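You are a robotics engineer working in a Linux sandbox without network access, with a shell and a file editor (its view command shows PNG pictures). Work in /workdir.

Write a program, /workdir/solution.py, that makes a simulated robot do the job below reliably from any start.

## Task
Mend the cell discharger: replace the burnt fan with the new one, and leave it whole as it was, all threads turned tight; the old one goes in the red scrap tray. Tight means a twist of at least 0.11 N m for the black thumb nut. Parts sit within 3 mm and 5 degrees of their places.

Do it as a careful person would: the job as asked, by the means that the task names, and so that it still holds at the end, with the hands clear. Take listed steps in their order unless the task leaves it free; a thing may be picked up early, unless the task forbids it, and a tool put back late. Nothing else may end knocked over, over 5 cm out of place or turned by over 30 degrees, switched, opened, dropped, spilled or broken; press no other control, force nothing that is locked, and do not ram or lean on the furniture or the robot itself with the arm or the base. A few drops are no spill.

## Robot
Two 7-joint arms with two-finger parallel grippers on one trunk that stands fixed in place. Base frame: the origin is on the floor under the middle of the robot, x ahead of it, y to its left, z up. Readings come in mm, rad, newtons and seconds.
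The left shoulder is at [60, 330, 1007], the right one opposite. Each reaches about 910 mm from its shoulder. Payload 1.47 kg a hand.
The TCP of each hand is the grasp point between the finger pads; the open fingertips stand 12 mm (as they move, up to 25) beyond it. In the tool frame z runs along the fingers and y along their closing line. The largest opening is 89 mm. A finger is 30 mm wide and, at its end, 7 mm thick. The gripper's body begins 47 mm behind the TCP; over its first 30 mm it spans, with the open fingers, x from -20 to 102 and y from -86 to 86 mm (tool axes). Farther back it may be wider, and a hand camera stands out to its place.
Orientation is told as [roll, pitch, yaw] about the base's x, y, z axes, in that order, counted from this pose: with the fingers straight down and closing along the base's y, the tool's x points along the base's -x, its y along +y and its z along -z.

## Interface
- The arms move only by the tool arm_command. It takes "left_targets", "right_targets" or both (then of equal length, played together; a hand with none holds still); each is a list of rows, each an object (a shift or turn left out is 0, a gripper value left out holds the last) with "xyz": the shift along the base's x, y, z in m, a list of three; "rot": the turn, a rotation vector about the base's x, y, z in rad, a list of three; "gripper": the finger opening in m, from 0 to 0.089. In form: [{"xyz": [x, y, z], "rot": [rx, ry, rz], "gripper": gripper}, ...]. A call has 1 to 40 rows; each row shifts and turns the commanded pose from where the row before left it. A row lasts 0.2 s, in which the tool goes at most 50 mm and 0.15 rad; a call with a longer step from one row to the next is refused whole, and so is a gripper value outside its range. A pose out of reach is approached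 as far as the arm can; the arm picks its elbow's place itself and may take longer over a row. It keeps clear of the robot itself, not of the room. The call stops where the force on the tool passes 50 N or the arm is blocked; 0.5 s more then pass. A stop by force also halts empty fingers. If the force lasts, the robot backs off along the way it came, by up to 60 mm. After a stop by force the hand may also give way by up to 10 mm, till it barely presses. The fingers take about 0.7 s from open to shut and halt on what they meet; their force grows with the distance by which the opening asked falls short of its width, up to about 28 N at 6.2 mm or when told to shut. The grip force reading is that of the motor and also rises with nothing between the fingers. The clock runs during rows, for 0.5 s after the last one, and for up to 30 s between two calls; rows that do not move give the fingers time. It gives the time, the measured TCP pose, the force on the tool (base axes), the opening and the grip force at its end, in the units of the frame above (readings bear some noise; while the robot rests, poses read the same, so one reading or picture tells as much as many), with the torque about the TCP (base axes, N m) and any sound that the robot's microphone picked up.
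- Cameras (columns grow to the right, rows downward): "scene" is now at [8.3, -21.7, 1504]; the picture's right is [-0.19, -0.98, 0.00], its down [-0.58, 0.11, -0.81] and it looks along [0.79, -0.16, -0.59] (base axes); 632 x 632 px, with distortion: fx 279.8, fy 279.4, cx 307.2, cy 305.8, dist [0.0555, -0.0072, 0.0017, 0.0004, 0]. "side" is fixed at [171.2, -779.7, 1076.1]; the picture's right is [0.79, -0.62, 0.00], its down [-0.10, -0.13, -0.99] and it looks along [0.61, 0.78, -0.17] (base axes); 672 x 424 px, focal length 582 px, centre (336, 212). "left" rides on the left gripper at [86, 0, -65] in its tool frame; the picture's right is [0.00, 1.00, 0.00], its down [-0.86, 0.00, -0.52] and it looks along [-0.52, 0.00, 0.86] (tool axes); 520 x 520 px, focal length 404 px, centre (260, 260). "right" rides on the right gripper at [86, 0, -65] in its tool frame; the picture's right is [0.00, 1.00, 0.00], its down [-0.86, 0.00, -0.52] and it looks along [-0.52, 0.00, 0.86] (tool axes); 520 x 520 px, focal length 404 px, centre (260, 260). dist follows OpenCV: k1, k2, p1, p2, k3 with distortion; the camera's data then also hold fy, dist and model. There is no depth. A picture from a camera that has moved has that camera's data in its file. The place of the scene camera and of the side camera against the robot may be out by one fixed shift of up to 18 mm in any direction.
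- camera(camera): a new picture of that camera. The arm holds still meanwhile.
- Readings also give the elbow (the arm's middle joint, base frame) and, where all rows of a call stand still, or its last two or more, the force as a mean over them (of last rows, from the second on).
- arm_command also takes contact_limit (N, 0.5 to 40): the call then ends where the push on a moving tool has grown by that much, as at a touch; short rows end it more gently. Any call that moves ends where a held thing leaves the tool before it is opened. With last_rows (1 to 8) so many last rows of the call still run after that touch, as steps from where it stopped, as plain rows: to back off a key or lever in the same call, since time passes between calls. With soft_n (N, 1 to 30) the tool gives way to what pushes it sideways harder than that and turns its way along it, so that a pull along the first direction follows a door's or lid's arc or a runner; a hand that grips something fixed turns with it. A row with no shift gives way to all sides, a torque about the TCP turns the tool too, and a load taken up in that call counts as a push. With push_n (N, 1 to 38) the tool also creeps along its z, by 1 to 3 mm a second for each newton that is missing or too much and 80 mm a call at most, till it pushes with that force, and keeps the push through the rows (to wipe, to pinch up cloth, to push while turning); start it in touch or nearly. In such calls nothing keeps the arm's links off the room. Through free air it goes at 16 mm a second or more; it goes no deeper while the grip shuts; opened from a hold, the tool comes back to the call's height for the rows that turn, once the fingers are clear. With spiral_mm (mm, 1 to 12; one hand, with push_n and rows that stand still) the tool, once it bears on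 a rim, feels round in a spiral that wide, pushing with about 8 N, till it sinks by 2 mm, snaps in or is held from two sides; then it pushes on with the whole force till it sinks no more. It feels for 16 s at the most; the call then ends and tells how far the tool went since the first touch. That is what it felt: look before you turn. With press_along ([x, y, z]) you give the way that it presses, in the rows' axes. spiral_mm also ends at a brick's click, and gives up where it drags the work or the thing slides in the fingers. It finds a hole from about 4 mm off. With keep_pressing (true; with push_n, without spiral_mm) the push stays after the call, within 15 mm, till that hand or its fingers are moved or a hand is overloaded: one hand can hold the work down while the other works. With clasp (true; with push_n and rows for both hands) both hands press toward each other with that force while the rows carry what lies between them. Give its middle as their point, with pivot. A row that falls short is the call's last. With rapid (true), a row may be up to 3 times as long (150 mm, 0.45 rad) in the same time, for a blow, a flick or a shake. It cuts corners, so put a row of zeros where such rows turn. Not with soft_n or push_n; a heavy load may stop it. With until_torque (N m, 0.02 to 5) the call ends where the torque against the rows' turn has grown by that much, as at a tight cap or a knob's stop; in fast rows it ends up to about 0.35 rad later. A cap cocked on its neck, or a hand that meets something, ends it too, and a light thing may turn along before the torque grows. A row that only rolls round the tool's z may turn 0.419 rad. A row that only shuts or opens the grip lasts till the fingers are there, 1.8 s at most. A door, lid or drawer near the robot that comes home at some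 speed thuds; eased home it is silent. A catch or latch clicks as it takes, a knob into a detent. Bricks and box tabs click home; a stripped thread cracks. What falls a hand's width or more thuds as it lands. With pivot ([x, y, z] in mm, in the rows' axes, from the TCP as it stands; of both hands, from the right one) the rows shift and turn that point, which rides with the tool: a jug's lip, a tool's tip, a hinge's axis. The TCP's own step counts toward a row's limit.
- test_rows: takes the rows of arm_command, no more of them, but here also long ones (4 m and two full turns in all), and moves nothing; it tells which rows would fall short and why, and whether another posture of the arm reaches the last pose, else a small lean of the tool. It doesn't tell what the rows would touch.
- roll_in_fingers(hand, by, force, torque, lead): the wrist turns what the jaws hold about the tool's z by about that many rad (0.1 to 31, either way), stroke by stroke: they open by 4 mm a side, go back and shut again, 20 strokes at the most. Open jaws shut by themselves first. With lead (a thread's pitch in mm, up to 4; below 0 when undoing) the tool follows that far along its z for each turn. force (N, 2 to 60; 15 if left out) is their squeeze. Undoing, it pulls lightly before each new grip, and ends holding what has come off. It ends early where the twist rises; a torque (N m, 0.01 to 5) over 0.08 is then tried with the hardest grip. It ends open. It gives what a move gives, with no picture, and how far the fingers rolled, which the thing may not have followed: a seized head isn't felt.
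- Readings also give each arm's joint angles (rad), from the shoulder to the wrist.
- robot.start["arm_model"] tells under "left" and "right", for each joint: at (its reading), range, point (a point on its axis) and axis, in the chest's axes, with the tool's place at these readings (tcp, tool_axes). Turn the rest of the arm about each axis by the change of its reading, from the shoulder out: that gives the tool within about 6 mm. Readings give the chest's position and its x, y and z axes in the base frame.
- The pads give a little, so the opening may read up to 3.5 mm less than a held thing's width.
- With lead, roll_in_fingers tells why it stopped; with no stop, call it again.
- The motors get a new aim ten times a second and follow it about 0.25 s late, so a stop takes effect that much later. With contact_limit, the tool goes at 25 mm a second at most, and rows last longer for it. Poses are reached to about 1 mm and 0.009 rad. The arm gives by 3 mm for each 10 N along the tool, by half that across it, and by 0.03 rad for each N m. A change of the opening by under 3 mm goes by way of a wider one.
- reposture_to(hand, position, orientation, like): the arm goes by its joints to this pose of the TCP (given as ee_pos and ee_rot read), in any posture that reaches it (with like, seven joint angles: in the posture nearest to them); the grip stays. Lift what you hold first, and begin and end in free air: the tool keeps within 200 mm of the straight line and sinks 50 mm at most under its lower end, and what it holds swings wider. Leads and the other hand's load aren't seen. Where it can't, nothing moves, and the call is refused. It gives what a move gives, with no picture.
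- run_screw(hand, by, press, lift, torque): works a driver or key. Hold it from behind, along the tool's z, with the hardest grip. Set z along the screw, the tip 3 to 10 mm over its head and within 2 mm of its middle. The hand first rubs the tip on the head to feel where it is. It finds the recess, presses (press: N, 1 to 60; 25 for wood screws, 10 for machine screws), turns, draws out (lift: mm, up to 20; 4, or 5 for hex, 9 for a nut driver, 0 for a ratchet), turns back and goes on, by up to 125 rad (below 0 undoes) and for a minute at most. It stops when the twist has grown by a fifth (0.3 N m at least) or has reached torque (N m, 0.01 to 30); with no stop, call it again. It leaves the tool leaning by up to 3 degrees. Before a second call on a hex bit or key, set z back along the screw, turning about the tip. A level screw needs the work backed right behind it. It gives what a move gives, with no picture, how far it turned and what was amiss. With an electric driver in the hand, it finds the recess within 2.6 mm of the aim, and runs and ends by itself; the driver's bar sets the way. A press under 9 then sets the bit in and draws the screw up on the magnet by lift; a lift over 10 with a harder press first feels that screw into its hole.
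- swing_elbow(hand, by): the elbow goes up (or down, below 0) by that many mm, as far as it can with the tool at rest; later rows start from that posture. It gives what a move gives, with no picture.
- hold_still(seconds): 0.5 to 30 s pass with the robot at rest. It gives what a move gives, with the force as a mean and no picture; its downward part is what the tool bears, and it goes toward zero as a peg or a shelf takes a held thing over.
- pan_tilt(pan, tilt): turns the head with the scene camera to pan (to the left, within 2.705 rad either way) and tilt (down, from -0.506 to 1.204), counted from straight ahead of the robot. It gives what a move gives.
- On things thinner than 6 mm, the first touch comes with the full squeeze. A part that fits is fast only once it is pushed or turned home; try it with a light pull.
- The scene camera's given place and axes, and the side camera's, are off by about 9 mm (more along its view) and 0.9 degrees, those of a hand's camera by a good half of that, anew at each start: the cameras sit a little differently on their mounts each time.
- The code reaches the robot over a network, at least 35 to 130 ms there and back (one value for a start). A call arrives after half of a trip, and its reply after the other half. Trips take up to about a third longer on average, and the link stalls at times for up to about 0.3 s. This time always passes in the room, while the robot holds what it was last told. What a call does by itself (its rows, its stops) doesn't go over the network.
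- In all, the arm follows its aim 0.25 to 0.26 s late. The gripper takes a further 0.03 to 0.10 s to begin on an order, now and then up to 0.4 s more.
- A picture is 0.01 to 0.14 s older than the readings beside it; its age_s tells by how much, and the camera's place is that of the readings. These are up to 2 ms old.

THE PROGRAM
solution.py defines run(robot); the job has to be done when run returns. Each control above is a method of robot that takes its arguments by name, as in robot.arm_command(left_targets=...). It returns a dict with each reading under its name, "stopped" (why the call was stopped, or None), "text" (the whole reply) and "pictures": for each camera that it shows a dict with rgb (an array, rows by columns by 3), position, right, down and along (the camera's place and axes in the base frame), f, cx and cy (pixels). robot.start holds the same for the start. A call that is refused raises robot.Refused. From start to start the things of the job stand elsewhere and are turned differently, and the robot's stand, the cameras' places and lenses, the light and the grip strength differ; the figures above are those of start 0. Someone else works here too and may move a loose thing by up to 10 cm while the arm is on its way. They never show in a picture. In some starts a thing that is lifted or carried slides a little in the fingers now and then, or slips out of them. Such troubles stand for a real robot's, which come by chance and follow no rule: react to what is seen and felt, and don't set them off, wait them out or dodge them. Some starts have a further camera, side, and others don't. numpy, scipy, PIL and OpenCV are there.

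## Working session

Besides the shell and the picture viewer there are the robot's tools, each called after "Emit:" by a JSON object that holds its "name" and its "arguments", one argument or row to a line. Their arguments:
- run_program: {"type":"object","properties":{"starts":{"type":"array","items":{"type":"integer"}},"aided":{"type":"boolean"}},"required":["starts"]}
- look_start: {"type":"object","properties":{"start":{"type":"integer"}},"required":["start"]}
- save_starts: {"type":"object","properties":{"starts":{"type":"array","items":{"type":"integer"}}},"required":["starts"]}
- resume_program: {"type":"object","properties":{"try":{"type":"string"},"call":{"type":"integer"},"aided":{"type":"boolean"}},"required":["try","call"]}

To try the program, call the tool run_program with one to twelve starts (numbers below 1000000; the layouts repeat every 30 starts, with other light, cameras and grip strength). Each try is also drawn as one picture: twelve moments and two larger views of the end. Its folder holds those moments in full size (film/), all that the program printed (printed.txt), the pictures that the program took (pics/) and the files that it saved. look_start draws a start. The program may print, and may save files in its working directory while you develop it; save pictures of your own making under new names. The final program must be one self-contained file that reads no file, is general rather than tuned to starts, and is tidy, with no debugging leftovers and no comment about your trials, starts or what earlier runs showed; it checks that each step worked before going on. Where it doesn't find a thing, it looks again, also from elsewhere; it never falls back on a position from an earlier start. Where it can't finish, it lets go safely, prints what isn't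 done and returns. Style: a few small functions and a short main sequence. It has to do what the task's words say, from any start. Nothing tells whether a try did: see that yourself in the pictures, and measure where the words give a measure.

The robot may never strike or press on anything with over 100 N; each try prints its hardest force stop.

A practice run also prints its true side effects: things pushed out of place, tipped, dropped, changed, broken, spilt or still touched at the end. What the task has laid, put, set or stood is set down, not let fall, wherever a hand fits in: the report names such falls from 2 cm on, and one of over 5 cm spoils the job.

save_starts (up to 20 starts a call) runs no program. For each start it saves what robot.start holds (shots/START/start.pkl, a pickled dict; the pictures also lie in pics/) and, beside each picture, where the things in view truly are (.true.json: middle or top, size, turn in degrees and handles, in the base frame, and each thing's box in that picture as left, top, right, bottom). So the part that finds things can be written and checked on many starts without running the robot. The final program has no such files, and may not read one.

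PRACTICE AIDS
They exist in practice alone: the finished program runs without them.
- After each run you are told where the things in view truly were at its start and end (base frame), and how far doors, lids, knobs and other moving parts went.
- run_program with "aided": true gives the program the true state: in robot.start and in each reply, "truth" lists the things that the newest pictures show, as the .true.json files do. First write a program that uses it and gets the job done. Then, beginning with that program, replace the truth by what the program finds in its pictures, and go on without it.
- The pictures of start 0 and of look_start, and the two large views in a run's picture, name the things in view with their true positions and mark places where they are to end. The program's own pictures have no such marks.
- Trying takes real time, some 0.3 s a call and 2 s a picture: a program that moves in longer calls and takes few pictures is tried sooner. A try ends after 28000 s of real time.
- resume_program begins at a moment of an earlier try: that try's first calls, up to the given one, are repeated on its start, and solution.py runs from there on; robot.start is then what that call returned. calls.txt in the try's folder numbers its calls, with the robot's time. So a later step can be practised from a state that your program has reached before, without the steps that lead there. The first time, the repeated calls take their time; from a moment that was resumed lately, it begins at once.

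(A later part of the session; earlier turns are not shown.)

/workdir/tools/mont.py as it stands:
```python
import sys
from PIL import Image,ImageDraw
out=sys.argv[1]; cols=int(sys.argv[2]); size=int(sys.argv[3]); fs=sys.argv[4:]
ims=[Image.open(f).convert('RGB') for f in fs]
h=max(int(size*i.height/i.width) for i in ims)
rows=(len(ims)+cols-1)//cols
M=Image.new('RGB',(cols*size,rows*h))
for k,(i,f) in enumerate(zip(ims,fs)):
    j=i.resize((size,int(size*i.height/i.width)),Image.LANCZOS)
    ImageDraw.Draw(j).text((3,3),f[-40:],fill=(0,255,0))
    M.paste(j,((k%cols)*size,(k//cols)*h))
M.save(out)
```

```bash
cd /workdir; cat > tools/motion.py <<'E'
import numpy as np
from scipy.spatial.transform import Rotation as Rot
DOWN = np.diag([1.0, -1.0, -1.0])
ZERO = np.diag([-1.0, 1.0, -1.0])
SHOULDER = np.array([60.0, -330.0, 1007.0])
def log(*a):
    with open('log.txt','a') as f: print(*a,file=f)
def pose(p, R=np.eye(3)):
    T = np.eye(4); T[:3, :3], T[:3, 3] = R, p
    return T
def spin(a): return Rot.from_euler('z', a).as_matrix()
def wrap(a): return (a + np.pi) % (2 * np.pi) - np.pi
def attitude(heading, lean=0.0, roll=0.0): return Rot.from_euler('xyz', [roll, -lean, heading]).as_matrix() @ DOWN
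def split(R):
    axis = np.cross([0, 0, -1.0], R[:, 2]); s = np.linalg.norm(axis)
    tilt = axis * (np.arctan2(s, -R[2, 2]) / max(s, 1e-9))
    x = Rot.from_rotvec(-tilt).apply(R[:, 0])
    return tilt, np.arctan2(x[1], x[0])
def bearing(p): return np.arctan2(p[1] - SHOULDER[1], p[0] - SHOULDER[0])
def raised(T, dz): return pose(T[:3, 3] + [0, 0, dz], T[:3, :3])
class Arm:
    def __init__(s, robot, side='right'):
        s.robot, s.side, s.last = robot, side, robot.start
        s.aim = s.tool
    def read(s, k): return np.array(s.last[f'{s.side}_{k}'])
    @property
    def tool(s): return pose(s.read('ee_pos'), Rot.from_euler('xyz', s.read('ee_rot')).as_matrix() @ ZERO)
    def call(s, name, **kw):
        s.last = r = getattr(s.robot, name)(**kw); k=s.side
        extra=[l[:150] for l in r['text'].split('\n') if not l.startswith(('left_','right_','chest','head','time_s','left joints','right joints'))]
        log(name[:4],{a:b for a,b in kw.items() if 'targets' not in a and a!='hand'},r[k+'_ee_pos'],r[k+'_ee_rot'],'F',r[k+'_ft_force'],'T',r[k+'_ft_torque'],'o',r[k+'_opening'],'j',r[k+'_joint angles'][2],r[k+'_joint angles'][6],'t',r['time_s'],extra)
        return r
    def rows(s, a, b, step=45.0, turn_step=0.14):
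        (t0, h0), (t1, h1) = split(a[:3, :3]), split(b[:3, :3])
        turn, shift = wrap(h1 - h0), b[:3, 3] - a[:3, 3]
        if abs(turn) > 0.2:
            joint = s.read('joint angles')[6] + bearing(b[:3, 3]) - bearing(a[:3, 3])
            turn = joint - wrap(joint - turn)
        n = int(max(1, np.ceil(np.linalg.norm(shift) / step), np.ceil((abs(turn) + np.linalg.norm(t1 - t0)) / turn_step)))
        Rs = [Rot.from_rotvec(t0 + (t1 - t0) * k / n) * Rot.from_euler('z', h0 + turn * k / n) for k in range(n + 1)]
        return [{'xyz': (shift / n / 1000).tolist(), 'rot': (q * p.inv()).as_rotvec().tolist()} for p, q in zip(Rs, Rs[1:])]
    def move(s, goal, step=45.0, grip=None, rest=2, **kw):
        rows = s.rows(s.aim, goal, step) + [{'xyz': [0, 0, 0]}] * rest
        if grip is not None: rows[0] = dict(rows[0], gripper=grip / 1000)
        for k in range(0, len(rows), 40):
            r = s.call('arm_command', **{s.side + '_targets': rows[k:k + 40]}, **kw)
            if 'out of reach' in r['text']: raise RuntimeError(r['text'])
            if r['stopped']:
                s.aim = s.tool
                if not kw: raise RuntimeError(r['stopped'])
                return False
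        s.aim = goal
        return True
    def settle(s, goal, tol=.7):
        s.move(goal)
        for _ in range(3):
            e = goal[:3, 3] - s.read('ee_pos')
            if np.linalg.norm(e) < tol: break
            s.move(pose(s.aim[:3, 3] + .8 * e, s.aim[:3, :3]), rest=1)
    def grip(s, w): s.call('arm_command', **{s.side + '_targets': [{'gripper': w / 1000}]})
    def look(s, tag=''):
        log('LOOK', tag); return s.robot.camera(camera=s.side)
E
cat tools/motion.py > solution.py; cat >> solution.py <<'E'
def run(robot):
    H=Arm(robot)
    Y=attitude(-.083)
    P=lambda x,y,z,R=Y: pose([x,y,z],R)
    H.move(P(600,-330,915)); H.look('nut carried'); H.move(P(600,-330,785)); H.look()
    H.move(P(600,-330,760),step=2,contact_limit=3,rest=0); H.grip(34); H.move(raised(H.aim,40)); H.look('nut parked'); H.move(raised(H.aim,130),grip=75)
    H.call('reposture_to',hand='right',position=[620,-230,950],orientation=[0,0,np.pi],like=[.18,.34,0,1.64,0,1.15,.18]); H.aim=P(620,-230,950,attitude(0)); log(H.read('joint angles'))
    g=np.array([675.7,-82.2])
    for name,top,w,spot in (('guard',848,56,(690,-250)),('filter',840,53,(690,-350))):
        H.move(P(*g,900),grip=w+16); H.look(name)
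        H.settle(P(*g,top-6.5+22)); H.look(); H.grip(0); H.look()
        H.move(raised(H.aim,32),step=2); H.look()
        H.move(P(*spot,H.aim[2,3])); H.look(); H.move(P(*spot,775)); H.look()
        H.move(P(*spot,750),step=2,contact_limit=3,rest=0); H.grip(w+14); H.move(raised(H.aim,30)); H.look(); H.move(P(*spot,900)); H.look()
    H.move(P(*g,900),grip=70); H.look('old fan')
    R=attitude(-.083,.5)
    H.settle(pose(np.array([*g,812+2+7.2])-R[:,2]*23,R)); H.look(); H.grip(0); H.look()
    H.move(raised(H.aim,56),step=2); H.look()
    R=attitude(.55,.5)
    H.move(P(685,120,H.aim[2,3],R)); H.look()
    H.move(P(685,120,800,R)); H.look()
    H.move(P(685,120,760,R),step=2,contact_limit=3,rest=0); H.grip(62); H.look(); H.move(raised(H.aim,130)); H.look()
    for y in (1.5,-1.65,-.083):
        H.move(P(*g,905,attitude(y))); H.look('bare')
    H.move(P(770,-269,900,attitude(-.26,.3))); H.look(); H.move(P(780,-269,830,attitude(-.26,.3))); H.look()
E
```

```text
(no output)
```

Emit:
{"name": "resume_program", "arguments": {
  "try": "runs/009_start0",
  "call": 122
}}

```text
start 0: the program crashed; ended at 506 s after 22 calls; force stops 0; side effects: none; picture: runs/010_start0/film.png
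truly, at the start (base frame, mm): cell discharger middle [678.0, -58.0, 798.0], turned -95.0 degrees; new fan middle [793.0, -269.0, 750.0], turned 75.0 degrees; dust filter middle [676.0, -83.0, 836.0], turned -95.0 degrees; fan guard middle [676.0, -83.0, 844.0], turned -95.0 degrees; black thumb nut middle [658.0, -61.0, 855.0], turned -95.0 degrees; black thumb nut middle [694.0, -104.0, 855.0], turned -95.0 degrees; burnt fan middle [676.0, -83.0, 822.0], turned -95.0 degrees; scrap top [703.0, 132.0, 744.0], turned -68.0 degrees; red scrap tray middle [703.0, 132.0, 754.0], turned -68.0 degrees
truly, at the end (base frame, mm): cell discharger middle [678.0, -58.0, 798.0], turned -95.0 degrees; new fan middle [793.0, -269.0, 750.0], turned 75.0 degrees; dust filter middle [676.0, -83.0, 836.0], turned -95.0 degrees; fan guard middle [685.0, -265.0, 744.0], turned -101.0 degrees; black thumb nut middle [599.0, -260.0, 747.0], turned -51.0 degrees; black thumb nut middle [601.0, -331.0, 747.0], turned 69.0 degrees; burnt fan middle [676.0, -83.0, 822.0], turned -95.0 degrees; scrap top [703.0, 132.0, 744.0], turned -68.0 degrees; discharger leaflet middle [949.0, -267.0, 873.0], turned -90.0 degrees; new carbon filter middle [931.0, 14.0, 745.0], turned 20.0 degrees; red scrap tray middle [703.0, 132.0, 754.0], turned -68.0 degrees
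Traceback (most recent call last):
  File "solution.py", line 75, in run
    H.move(P(*spot,H.aim[2,3])); H.look(); H.move(P(*spot,775)); H.look()
    ~~~~~~^^^^^^^^^^^^^^^^^^^^^
  File "solution.py", line 50, in move
    if not kw: raise RuntimeError(r['stopped'])
               ^^^^^^^^^^^^^^^^^^^^^^^^^^^^^^^^
RuntimeError: stopped in row 6 (right hand): the held thing left the tool; the commanded pose is now the measured one
```

```bash
cd /workdir; d=$(ls -d runs/* | tail -1); grep -v 'LOOK' $d/log.txt | sed 's/T \[[^]]*\]//; s/; the commanded pose.*//; s/np.float64//g; s/, /,/g; s/stopped in row.*asked/TOUCH/' | cut -c1-200;  python3 tools/mont.py v/a.png 6 330 $(ls $d/pics/*_right.png)
```

```text
arm_ {} [601.7,-330.6,915.5] [-0.002,0.002,3.065] F [-0.4,0.0,-0.3]  o 19.8 j 0.009 0.077 t 481.0 []
arm_ {} [600.2,-332.4,783.5] [-0.002,0.002,3.065] F [0.3,0.3,-0.2]  o 19.0 j 0.007 0.073 t 482.8 []
arm_ {'contact_limit': 3} [600.4,-330.9,767.9] [-0.002,0.002,3.065] F [0.2,0.3,0.6]  o 19.0 j 0.007 0.075 t 485.9 ["TOUCH
arm_ {} [600.4,-331.0,767.9] [-0.002,0.002,3.065] F [-0.4,-0.6,-0.5]  o 33.7 j 0.007 0.075 t 486.9 []
arm_ {} [601.2,-328.3,808.2] [-0.002,0.002,3.065] F [0.0,-0.3,0.1]  o 33.7 j 0.007 0.08 t 488.1 []
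arm_ {} [599.0,-327.4,940.7] [-0.002,0.0,3.065] F [0.2,-0.1,0.6]  o 74.6 j 0.009 0.08 t 489.9 []
repo {'position': [620,-230,950],'orientation': [0,0,3.141592653589793],'like': [0.18,0.34,0,1.64,0,1.15,0.18]} [619.5,-228.8,950.1] [0.002,-0.002,-3.14] F [0.5,0.6,0.4]  o 74.6 j -0.002 0.178 t 491.1
[ 0.182  0.346 -0.002  1.642 -0.002  1.155  0.178]
arm_ {} [674.1,-80.1,897.5] [0.002,0.002,3.061] F [-1.1,0.9,0.4]  o 71.8 j 0.033 0.48 t 492.9 []
arm_ {} [671.7,-80.6,860.2] [0.002,0.002,3.061] F [-0.2,-0.6,1.0]  o 71.8 j 0.031 0.482 t 494.2 []
arm_ {} [676.5,-82.3,863.3] [0.002,0.002,3.061] F [0.7,0.0,0.4]  o 71.8 j 0.031 0.475 t 495.3 []
arm_ {} [676.6,-82.2,864.6] [0.002,0.002,3.061] F [-0.2,-0.7,-0.4]  o 71.8 j 0.031 0.475 t 496.3 []
arm_ {} [675.5,-82.0,864.6] [0.002,0.002,3.061] F [0.1,-0.6,0.0]  o 71.8 j 0.031 0.476 t 497.3 []
arm_ {} [675.6,-82.2,864.7] [0.002,0.002,3.061] F [0.4,-1.1,0.0]  o 55.9 j 0.031 0.476 t 499.0 []
arm_ {} [678.2,-83.3,898.0] [0.002,0.002,3.061] F [0.3,-0.3,0.4]  o 55.9 j 0.031 0.473 t 503.3 []
arm_ {} [688.6,-250.4,899.5] [0.002,0.002,3.061] F [-0.6,-0.8,0.5]  o 0.0 j -0.007 0.204 t 506.1 ['heard: thud','stopped in row 6 (right hand): the held thing left the tool
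```

View /workdir/v/a.png

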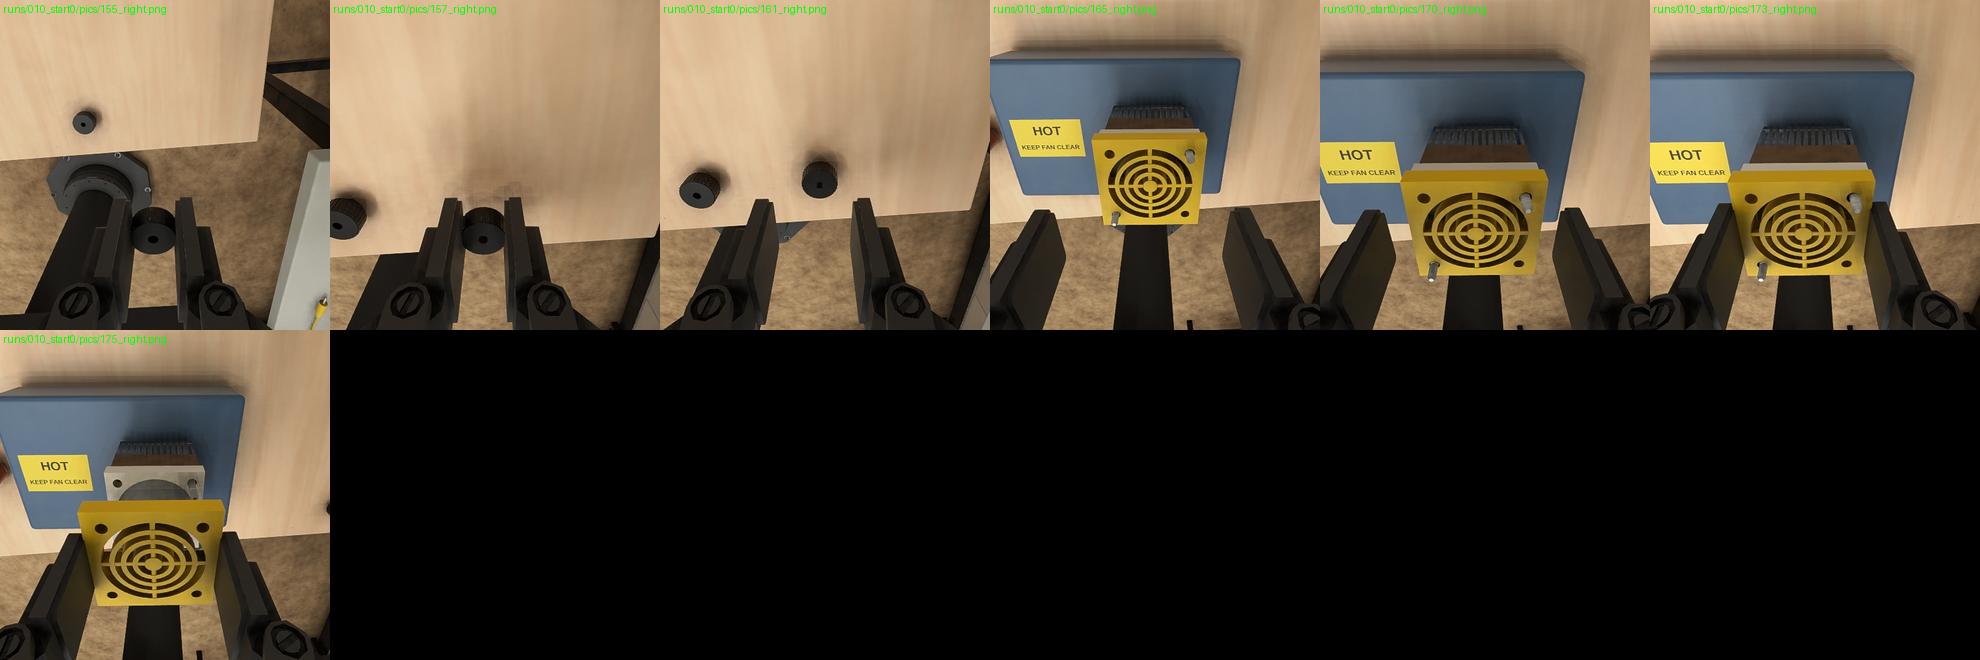

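```bash
cd /workdir && ls && ls runs tools v | head -120 && cat tools/motion.py
```

```text
pics
runs
shots
solution.py
start0
tools
v
runs:
003_start0
004_start0
005_start0
006_start0
007_start0
008_start32
008_start33
008_start34
008_start40
008_start44
008_start48
008_start50
008_start52
008_start54
008_start56
008_start57
008_start58
009_start0
010_start0

tools:
base.py
c1.py
crop.py
kin.py
mont.py
motion.py
summ.py
vis0.py

v:
a.png
b.png
board.png
c1.pkl
side0.png
side1.png
import numpy as np
from scipy.spatial.transform import Rotation as Rot
DOWN = np.diag([1.0, -1.0, -1.0])
ZERO = np.diag([-1.0, 1.0, -1.0])
SHOULDER = np.array([60.0, -330.0, 1007.0])
def log(*a):
    with open('log.txt','a') as f: print(*a,file=f)
def pose(p, R=np.eye(3)):
    T = np.eye(4); T[:3, :3], T[:3, 3] = R, p
    return T
def spin(a): return Rot.from_euler('z', a).as_matrix()
def wrap(a): return (a + np.pi) % (2 * np.pi) - np.pi
def attitude(heading, lean=0.0, roll=0.0): return Rot.from_euler('xyz', [roll, -lean, heading]).as_matrix() @ DOWN
def split(R):
    axis = np.cross([0, 0, -1.0], R[:, 2]); s = np.linalg.norm(axis)
    tilt = axis * (np.arctan2(s, -R[2, 2]) / max(s, 1e-9))
    x = Rot.from_rotvec(-tilt).apply(R[:, 0])
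    return tilt, np.arctan2(x[1], x[0])
def bearing(p): return np.arctan2(p[1] - SHOULDER[1], p[0] - SHOULDER[0])
def raised(T, dz): return pose(T[:3, 3] + [0, 0, dz], T[:3, :3])
class Arm:
    def __init__(s, robot, side='right'):
        s.robot, s.side, s.last = robot, side, robot.start
        s.aim = s.tool
    def read(s, k): return np.array(s.last[f'{s.side}_{k}'])
    @property
    def tool(s): return pose(s.read('ee_pos'), Rot.from_euler('xyz', s.read('ee_rot')).as_matrix() @ ZERO)
    def call(s, name, **kw):
        s.last = r = getattr(s.robot, name)(**kw); k=s.side
        extra=[l[:150] for l in r['text'].split('\n') if not l.startswith(('left_','right_','chest','head','time_s','left joints','right joints'))]
        log(name[:4],{a:b for a,b in kw.items() if 'targets' not in a and a!='hand'},r[k+'_ee_pos'],r[k+'_ee_rot'],'F',r[k+'_ft_force'],'T',r[k+'_ft_torque'],'o',r[k+'_opening'],'j',r[k+'_joint angles'][2],r[k+'_joint angles'][6],'t',r['time_s'],extra)
        return r
    def rows(s, a, b, step=45.0, turn_step=0.14):
        (t0, h0), (t1, h1) = split(a[:3, :3]), split(b[:3, :3])
        turn, shift = wrap(h1 - h0), b[:3, 3] - a[:3, 3]
        if abs(turn) > 0.2:
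            joint = s.read('joint angles')[6] + bearing(b[:3, 3]) - bearing(a[:3, 3])
            turn = joint - wrap(joint - turn)
        n = int(max(1, np.ceil(np.linalg.norm(shift) / step), np.ceil((abs(turn) + np.linalg.norm(t1 - t0)) / turn_step)))
        Rs = [Rot.from_rotvec(t0 + (t1 - t0) * k / n) * Rot.from_euler('z', h0 + turn * k / n) for k in range(n + 1)]
        return [{'xyz': (shift / n / 1000).tolist(), 'rot': (q * p.inv()).as_rotvec().tolist()} for p, q in zip(Rs, Rs[1:])]
    def move(s, goal, step=45.0, grip=None, rest=2, **kw):
        rows = s.rows(s.aim, goal, step) + [{'xyz': [0, 0, 0]}] * rest
        if grip is not None: rows[0] = dict(rows[0], gripper=grip / 1000)
        for k in range(0, len(rows), 40):
            r = s.call('arm_command', **{s.side + '_targets': rows[k:k + 40]}, **kw)
            if 'out of reach' in r['text']: raise RuntimeError(r['text'])
            if r['stopped']:
                s.aim = s.tool
                if not kw: raise RuntimeError(r['stopped'])
                return False
        s.aim = goal
        return True
    def settle(s, goal, tol=.7):
        s.move(goal)
        for _ in range(3):
            e = goal[:3, 3] - s.read('ee_pos')
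            if np.linalg.norm(e) < tol: break
            s.move(pose(s.aim[:3, 3] + .8 * e, s.aim[:3, :3]), rest=1)
    def grip(s, w): s.call('arm_command', **{s.side + '_targets': [{'gripper': w / 1000}]})
    def look(s, tag=''):
        log('LOOK', tag); return s.robot.camera(camera=s.side)
```

```bash
cd /workdir && cat tools/vis0.py && cat tools/c1.py && cat tools/mont.py tools/crop.py
```

```text
import numpy as np, json, cv2, glob
from scipy.spatial.transform import Rotation as Rot
from scipy.optimize import least_squares
from scipy.ndimage import map_coordinates
def pose(p,R=None):
    T=np.eye(4); T[:3,3]=p
    if R is not None: T[:3,:3]=R
    return T
def twist(x): return pose(x[:3],Rot.from_rotvec(x[3:6]).as_matrix())
def load(f):
    j=json.load(open(f[:-4]+'.json')); R=np.array([j['right'],j['down'],j['along']]).T
    R=Rot.from_matrix(R).as_matrix()
    return dict(rgb=cv2.imread(f)[...,::-1].astype(np.float32),T=pose(j['position'],R),f=j['f'],c=np.array([j['cx'],j['cy']]))
def proj(v,M,P,off=0.5,fs=1):
    Q=P@M[:3,:3].T+M[:3,3]; return Q[:,:2]/Q[:,2:]*v['f']*fs+v['c']-off
def rect(v,M,half,res,z=0):
    a=np.arange(-half,half+1e-6,res); X,Y=np.meshgrid(a,-a)
    uv=proj(v,M,np.c_[X.ravel(),Y.ravel(),np.full(X.size,z)]).reshape(*X.shape,2).astype(np.float32)
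    return cv2.remap(v['rgb'],uv[...,0],uv[...,1],cv2.INTER_CUBIC)
def circle(r,n,c=(0,0),z=0,sign=1,a0=0,a1=2*np.pi):
    a=a0+(np.arange(n)+.5)/n*(a1-a0); d=np.c_[np.cos(a),np.sin(a),0*a]
    return np.c_[d*r+[c[0],c[1],z],d*sign]
def square(h,n,z=0):
    o=[]
    for k in range(4):
        d=np.array([np.cos(k*np.pi/2),np.sin(k*np.pi/2),0]); t=np.array([-d[1],d[0],0])
        for s in np.linspace(-h+2,h-2,n): o.append(np.r_[d*h+t*s+[0,0,z],d])
    return np.array(o)
def search(v,img,M,E,rad):
    P,N=E[:,:3],E[:,3:6]; T=np.cross([0,0,1.],N)
    u=proj(v,M,P); t=proj(v,M,P+.1*T)-u; t/=np.linalg.norm(t,axis=1,keepdims=True); n=np.c_[t[:,1],-t[:,0]]
    n*=np.sign(((proj(v,M,P+.1*N)-u)*n).sum(1))[:,None]
    s=np.arange(-rad-1,rad+1.01,.25)
    prof=sum(map_coordinates(img,(u[:,None]+s[None,:,None]*n[:,None]+k*t[:,None])[...,::-1].transpose(2,0,1),order=1) for k in(-1,0,1))/3
    g=prof[:,:-6]-prof[:,6:]; s=s[3:-3]
    k=np.clip((g*np.exp(-.5*(s/rad)**2)).argmax(1),2,len(s)-3); i=np.arange(len(k))
    w=np.stack([g[i,k+d] for d in(-2,0,2)]); den=w[0]-2*w[1]+w[2]
    d=s[k]+.5*np.clip(.5*(w[0]-w[2])/np.minimum(den,-1e-6),-1,1)
    return u+d[:,None]*n,n,w[1]
import sys; sys.path.insert(0,'tools')
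from vis0 import *
np.set_printoptions(precision=2,suppress=True,linewidth=200)
fs=sorted(glob.glob('runs/005_start0/pics/*_right.png'))[1:16]
V=[load(f) for f in fs]
G=pose([676,-83,848],Rot.from_euler('z',-5,degrees=True).as_matrix())
RAD=[(3.5,1),(7,-1),(9,1),(12,-1),(14,1),(17,-1),(19,1),(22.7,-1)]
def model():
    E=[square(28,24)]; ids=[np.zeros(96)]
    for j,(r,sg) in enumerate(RAD):
        for k in range(4):
            m=2.2/r; c=circle(r,int(2+r*.6),sign=sg,a0=k*np.pi/2+m,a1=(k+1)*np.pi/2-m); E.append(c); ids.append(np.full(len(c),j+1))
    for c in((20,20),(-20,-20)): E.append(circle(2.5,16,c,sign=-1)); ids.append(np.full(16,9))
    return np.vstack(E),np.concatenate(ids)
E,ids=model()
def hidden(M,P):
    c=np.linalg.inv(M)[:3,3]; h=np.zeros(len(P),bool)
    for n in((-20,20),(20,-20)):
        for z in np.linspace(0,14,8):
            q=P+(c-P)*((z-P[:,2])/(c[2]-P[:,2]))[:,None]; h|=np.hypot(q[:,0]-n[0],q[:,1]-n[1])<11.5
    return h
a=np.arange(-28,28.01,.5); X,Y=np.meshgrid(a,-a); r=np.hypot(X,Y)
tm=np.ones_like(r)
for i in range(4): tm[(r>RAD[2*i][0])&(r<RAD[2*i+1][0])&(abs(X)>1)&(abs(Y)>1)]=0
tm=tm.astype(np.float32)[10:-10,10:-10]
Ms=[];obs=[];rr=[]
for v in V:
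    img=v['rgb']@np.array([.5,.5,-.5],np.float32); v['img']=img
    M=np.linalg.inv(v['T'])@G
    R=rect(v,M,45,.5)@np.array([.5,.5,-.5],np.float32); R-=cv2.GaussianBlur(R,(0,0),4)
    c=cv2.matchTemplate(R,tm-cv2.GaussianBlur(tm,(0,0),4),cv2.TM_CCOEFF_NORMED); i,j=np.unravel_index(c.argmax(),c.shape); h=(c.shape[0]-1)/2
    M=M@pose([(j-h)*.5,-(i-h)*.5,0])
    for rad in(3,2,1.5,1.5):
        k=~hidden(M,E[:,:3]); e=E[k]
        q,n,w=search(v,img,M,e,rad)
        f=lambda x:((proj(v,M@twist(x),e[:,:3])-q)*n).sum(1)
        s=least_squares(f,np.zeros(6),loss='cauchy',f_scale=.4); M=M@twist(s.x)
    sc=((proj(v,M,e[:,:3]+.1*e[:,3:])-proj(v,M,e[:,:3]))*n).sum(1)*10
    rr.append([np.median((-s.fun/sc)[ids[k]==j]) for j in range(10)])
    W=v['T']@M
    print(round(c.max(),2),W[:3,3],Rot.from_matrix(W[:3,:3]).as_euler('xyz',degrees=True),np.median(abs(s.fun)).round(2))
    Ms.append(M); obs.append((e,q,n))
print(np.array(rr).mean(0),np.array(rr).std(0))
import pickle; pickle.dump((V,Ms,obs),open('v/c1.pkl','wb'))
def res(x,full=False):
    Gx=G@twist([x[6],x[7],x[8],x[10],x[11],x[9]]); o=[]
    for v,(e,q,n) in zip(V,obs):
        o.append(((proj(v,np.linalg.inv(v['T']@twist(x[:6]))@Gx,e[:,:3],fs=1+x[12])-q)*n).sum(1))
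    return np.concatenate(o)
s=least_squares(res,np.zeros(13),loss='soft_l1',f_scale=.5); x=s.x; print(x[:3],np.degrees(x[3:6]),x[6:9],np.degrees(x[9:12]),x[12]*100)
for v,M in zip(V,Ms):
    W=v['T']@twist(x[:6])@M; print(W[:3,3],Rot.from_matrix(W[:3,:3]).as_euler('xyz',degrees=True))
import sys
from PIL import Image,ImageDraw
out=sys.argv[1]; cols=int(sys.argv[2]); size=int(sys.argv[3]); fs=sys.argv[4:]
ims=[Image.open(f).convert('RGB') for f in fs]
h=max(int(size*i.height/i.width) for i in ims)
rows=(len(ims)+cols-1)//cols
M=Image.new('RGB',(cols*size,rows*h))
for k,(i,f) in enumerate(zip(ims,fs)):
    j=i.resize((size,int(size*i.height/i.width)),Image.LANCZOS)
    ImageDraw.Draw(j).text((3,3),f[-40:],fill=(0,255,0))
    M.paste(j,((k%cols)*size,(k//cols)*h))
M.save(out)
import sys,numpy as np
from PIL import Image
out=sys.argv[1]; sc=float(sys.argv[2]); gam=float(sys.argv[3]); ims=[]
for a in sys.argv[4:]:
    f,b=a.split(':'); b=[int(x) for x in b.split(',')]
    i=Image.open(f).convert('RGB').crop(b); i=i.resize((int(i.width*sc),int(i.height*sc)),Image.BICUBIC)
    ims.append(Image.fromarray((255*(np.array(i)/255.)**gam).astype('uint8')))
M=Image.new('RGB',(sum(i.width for i in ims),max(i.height for i in ims))); x=0
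for i in ims: M.paste(i,(x,0)); x+=i.width
M.save(out)
```

```bash
cd /workdir && sed -n '/^def run/,$p' solution.py; cat shots/0/pics/000_scene.true.json | head -c 3000; ls shots/0/pics; cat tools/kin.py
```

```text
def run(robot):
    H=Arm(robot)
    Y=attitude(-.083)
    P=lambda x,y,z,R=Y: pose([x,y,z],R)
    H.move(P(600,-330,915)); H.look('nut carried'); H.move(P(600,-330,785)); H.look()
    H.move(P(600,-330,760),step=2,contact_limit=3,rest=0); H.grip(34); H.move(raised(H.aim,40)); H.look('nut parked'); H.move(raised(H.aim,130),grip=75)
    H.call('reposture_to',hand='right',position=[620,-230,950],orientation=[0,0,np.pi],like=[.18,.34,0,1.64,0,1.15,.18]); H.aim=P(620,-230,950,attitude(0)); log(H.read('joint angles'))
    g=np.array([675.7,-82.2])
    for name,top,w,spot in (('guard',848,56,(690,-250)),('filter',840,53,(690,-350))):
        H.move(P(*g,900),grip=w+16); H.look(name)
        H.settle(P(*g,top-6.5+22)); H.look(); H.grip(0); H.look()
        H.move(raised(H.aim,32),step=2); H.look()
        H.move(P(*spot,H.aim[2,3])); H.look(); H.move(P(*spot,775)); H.look()
        H.move(P(*spot,750),step=2,contact_limit=3,rest=0); H.grip(w+14); H.move(raised(H.aim,30)); H.look(); H.move(P(*spot,900)); H.look()
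    H.move(P(*g,900),grip=70); H.look('old fan')
    R=attitude(-.083,.5)
    H.settle(pose(np.array([*g,812+2+7.2])-R[:,2]*23,R)); H.look(); H.grip(0); H.look()
    H.move(raised(H.aim,56),step=2); H.look()
    R=attitude(.55,.5)
    H.move(P(685,120,H.aim[2,3],R)); H.look()
    H.move(P(685,120,800,R)); H.look()
    H.move(P(685,120,760,R),step=2,contact_limit=3,rest=0); H.grip(62); H.look(); H.move(raised(H.aim,130)); H.look()
    for y in (1.5,-1.65,-.083):
        H.move(P(*g,905,attitude(y))); H.look('bare')
    H.move(P(770,-269,900,attitude(-.26,.3))); H.look(); H.move(P(780,-269,830,attitude(-.26,.3))); H.look()
{"time_s": 0.0, "things": [{"name": "cell discharger", "centre": [678.0, -58.0, 798.0], "size": [170.0, 110.0, 116.0], "yaw": -95.0, "tilt": 0, "foot_top_z": [740.0, 856.0], "box": [250, 347, 302, 381]}, {"name": "new fan", "centre": [793.0, -269.0, 750.0], "size": [50.0, 50.0, 20.0], "yaw": 75.0, "tilt": 0, "foot_top_z": [740.0, 760.0]}, {"name": "dust filter", "centre": [676.0, -83.0, 836.0], "size": [53.0, 53.0, 8.0], "yaw": -95.0, "tilt": 0, "foot_top_z": [832.0, 840.0], "box": [275, 351, 291, 354]}, {"name": "fan guard", "centre": [676.0, -83.0, 844.0], "size": [56.0, 56.0, 8.0], "yaw": -95.0, "tilt": 0, "foot_top_z": [840.0, 848.0], "box": [274, 339, 292, 353]}, {"name": "black thumb nut", "centre": [658.0, -61.0, 855.0], "size": [20.0, 20.0, 14.0], "yaw": -95.0, "tilt": 0, "foot_top_z": [848.0, 862.0], "box": [273, 344, 280, 351]}, {"name": "black thumb nut", "centre": [694.0, -104.0, 855.0], "size": [20.0, 20.0, 14.0], "yaw": -95.0, "tilt": 0, "foot_top_z": [848.0, 862.0]}, {"name": "burnt fan", "centre": [676.0, -83.0, 822.0], "size": [50.0, 50.0, 20.0], "yaw": -95.0, "tilt": 0, "foot_top_z": [812.0, 832.0], "box": [276, 353, 291, 358]}, {"name":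 "scrap", "top": [703.0, 132.0, 744.0], "size": [104.0, 124.0], "yaw": -68.0}, {"name": "red scrap tray", "centre": [703.0, 132.0, 754.0], "size": [110.0, 130.0, 28.0], "yaw": -68.0, "tilt": 0, "foot_top_z": [740.0, 768.0], "box": [199, 348, 243, 389]}]}000_left.json
000_left.png
000_left.true.json
000_right.json
000_right.png
000_right.true.json
000_scene.json
000_scene.png
000_scene.true.json
000_side.json
000_side.png
000_side.true.json
import pickle,numpy as np
from scipy.spatial.transform import Rotation as Rot
from scipy.optimize import least_squares
d=pickle.load(open('/workdir/shots/0/start.pkl','rb')); m=d['arm_model']['right']
def fk(q):
    R=np.eye(3); t=np.zeros(3); pts=[]
    for a,p,at,x in zip(m['axis'],m['point'],m['at'],q):
        p=np.array(p); r=Rot.from_rotvec(np.array(a)*(x-at)).as_matrix(); pts.append(R@p+t+[0,0,1007])
        t=t+R@(p-r@p); R=R@r
    return R@m['tcp']+t+[0,0,1007],R@np.array(m['tool_axes']).T,pts
R0=np.diag([-1.,1,-1])
def ik(p,R,q0=(0,.6,0,1.3,0,1.3,0)):
    f=lambda q:np.r_[fk(q)[0]-p,200*Rot.from_matrix(fk(q)[1]@R.T).as_rotvec(),q[2]*5]
    s=least_squares(f,q0,bounds=np.array(m['range']).T); return s.x.round(2),np.linalg.norm(s.fun[:6]).round(1)
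if __name__=='__main__':
    for p,yaw,lean in (([676,-83,890],np.pi,0),([737,-168,895],np.pi,0),([737,-168,920],np.pi,0),([650,-200,1000],np.pi,.5),([680,-200,1050],np.pi,.5),([600,-300,770],np.pi,0),([550,-170,770],np.pi,0),([778,-64,770],np.pi+.35,.25),([722,169,775],np.pi+.64,.5),([620,-230,950],np.pi,.0)):
        print(p,lean,ik(np.array(p,float),Rot.from_euler('yz',[lean,yaw]).as_matrix()@R0))
    import glob
    o=[]
    for s in range(30):
        d=pickle.load(open(f'/workdir/shots/{s}/start.pkl','rb'))
        for k in('left','right'):
            a=d['arm_model'][k]; Rt=np.array(a['tool_axes']).T; p=d['pictures'][k]
            o.append(np.r_[Rt.T@(p['position']-np.array(d[k+'_ee_pos'])),Rt.T@p['along']*1000])
    print(np.mean(o,0).round(2),np.std(o,0).round(2))
```

```bash
cd /workdir && ls runs/010_start0/pics | head -80; ls runs/008_start32/pics | grep png; python tools/mont.py v/a.png 4 400 runs/008_start{32,40,44,50}/pics/00[1-3]_right.png; cat runs/010_start0/log.txt | cut -c1-260
```

```text
155_right.json
155_right.png
157_right.json
157_right.png
161_right.json
161_right.png
165_right.json
165_right.png
170_right.json
170_right.png
173_right.json
173_right.png
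175_right.json
175_right.png
000_left.png
000_right.png
000_scene.png
000_side.png
003_right.png
006_right.png
008_right.png
010_right.png
013_right.png
015_right.png
017_right.png
020_right.png
022_right.png
052_right.png
054_right.png
arm_ {} [601.7, -330.6, 915.5] [-0.002, 0.002, 3.065] F [-0.4, 0.0, -0.3] T [-0.03, -0.01, 0.0] o 19.8 j 0.009 0.077 t 481.0 []
LOOK nut carried
arm_ {} [600.2, -332.4, 783.5] [-0.002, 0.002, 3.065] F [0.3, 0.3, -0.2] T [-0.03, 0.0, 0.05] o 19.0 j 0.007 0.073 t 482.8 []
LOOK 
arm_ {'contact_limit': 3} [600.4, -330.9, 767.9] [-0.002, 0.002, 3.065] F [0.2, 0.3, 0.6] T [-0.01, -0.01, 0.01] o 19.0 j 0.007 0.075 t 485.9 ["stopped in row 11 (right hand): the force on the tool changed by as much as was asked; the commanded pose now lies o
arm_ {} [600.4, -331.0, 767.9] [-0.002, 0.002, 3.065] F [-0.4, -0.6, -0.5] T [0.04, -0.02, -0.01] o 33.7 j 0.007 0.075 t 486.9 []
arm_ {} [601.2, -328.3, 808.2] [-0.002, 0.002, 3.065] F [0.0, -0.3, 0.1] T [-0.01, 0.02, -0.01] o 33.7 j 0.007 0.08 t 488.1 []
LOOK nut parked
arm_ {} [599.0, -327.4, 940.7] [-0.002, 0.0, 3.065] F [0.2, -0.1, 0.6] T [0.04, 0.02, 0.01] o 74.6 j 0.009 0.08 t 489.9 []
repo {'position': [620, -230, 950], 'orientation': [0, 0, 3.141592653589793], 'like': [0.18, 0.34, 0, 1.64, 0, 1.15, 0.18]} [619.5, -228.8, 950.1] [0.002, -0.002, -3.14] F [0.5, 0.6, 0.4] T [-0.01, -0.01, 0.01] o 74.6 j -0.002 0.178 t 491.1 []
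[ 0.182  0.346 -0.002  1.642 -0.002  1.155  0.178]
arm_ {} [674.1, -80.1, 897.5] [0.002, 0.002, 3.061] F [-1.1, 0.9, 0.4] T [-0.03, 0.01, 0.03] o 71.8 j 0.033 0.48 t 492.9 []
LOOK guard
arm_ {} [671.7, -80.6, 860.2] [0.002, 0.002, 3.061] F [-0.2, -0.6, 1.0] T [-0.02, 0.04, -0.01] o 71.8 j 0.031 0.482 t 494.2 []
arm_ {} [676.5, -82.3, 863.3] [0.002, 0.002, 3.061] F [0.7, 0.0, 0.4] T [0.0, 0.05, 0.0] o 71.8 j 0.031 0.475 t 495.3 []
arm_ {} [676.6, -82.2, 864.6] [0.002, 0.002, 3.061] F [-0.2, -0.7, -0.4] T [0.01, 0.01, 0.0] o 71.8 j 0.031 0.475 t 496.3 []
arm_ {} [675.5, -82.0, 864.6] [0.002, 0.002, 3.061] F [0.1, -0.6, 0.0] T [0.0, 0.0, -0.01] o 71.8 j 0.031 0.476 t 497.3 []
LOOK 
arm_ {} [675.6, -82.2, 864.7] [0.002, 0.002, 3.061] F [0.4, -1.1, 0.0] T [-0.02, 0.01, -0.03] o 55.9 j 0.031 0.476 t 499.0 []
LOOK 
arm_ {} [678.2, -83.3, 898.0] [0.002, 0.002, 3.061] F [0.3, -0.3, 0.4] T [0.01, 0.0, -0.01] o 55.9 j 0.031 0.473 t 503.3 []
LOOK 
arm_ {} [688.6, -250.4, 899.5] [0.002, 0.002, 3.061] F [-0.6, -0.8, 0.5] T [-0.03, 0.0, -0.04] o 0.0 j -0.007 0.204 t 506.1 ['heard: thud', 'stopped in row 6 (right hand): the held thing left the tool; the commanded pose is now the measured one']
```

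View /workdir/start0/pics/000_scene.png

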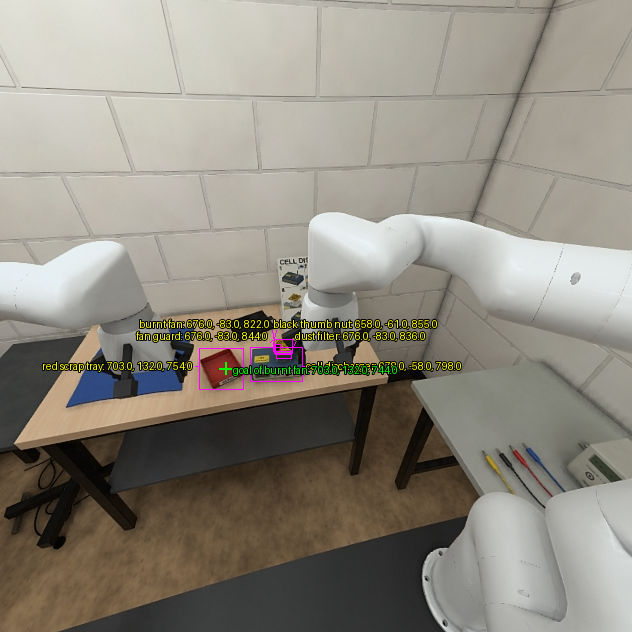

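```bash
cd /workdir && python tools/mont.py v/a.png 4 420 runs/010_start0/pics/*_right.png; python tools/mont.py v/b.png 4 420 runs/008_start{32,40,44,50}/pics/00[36]_right.png
```

```text
(no output)
```

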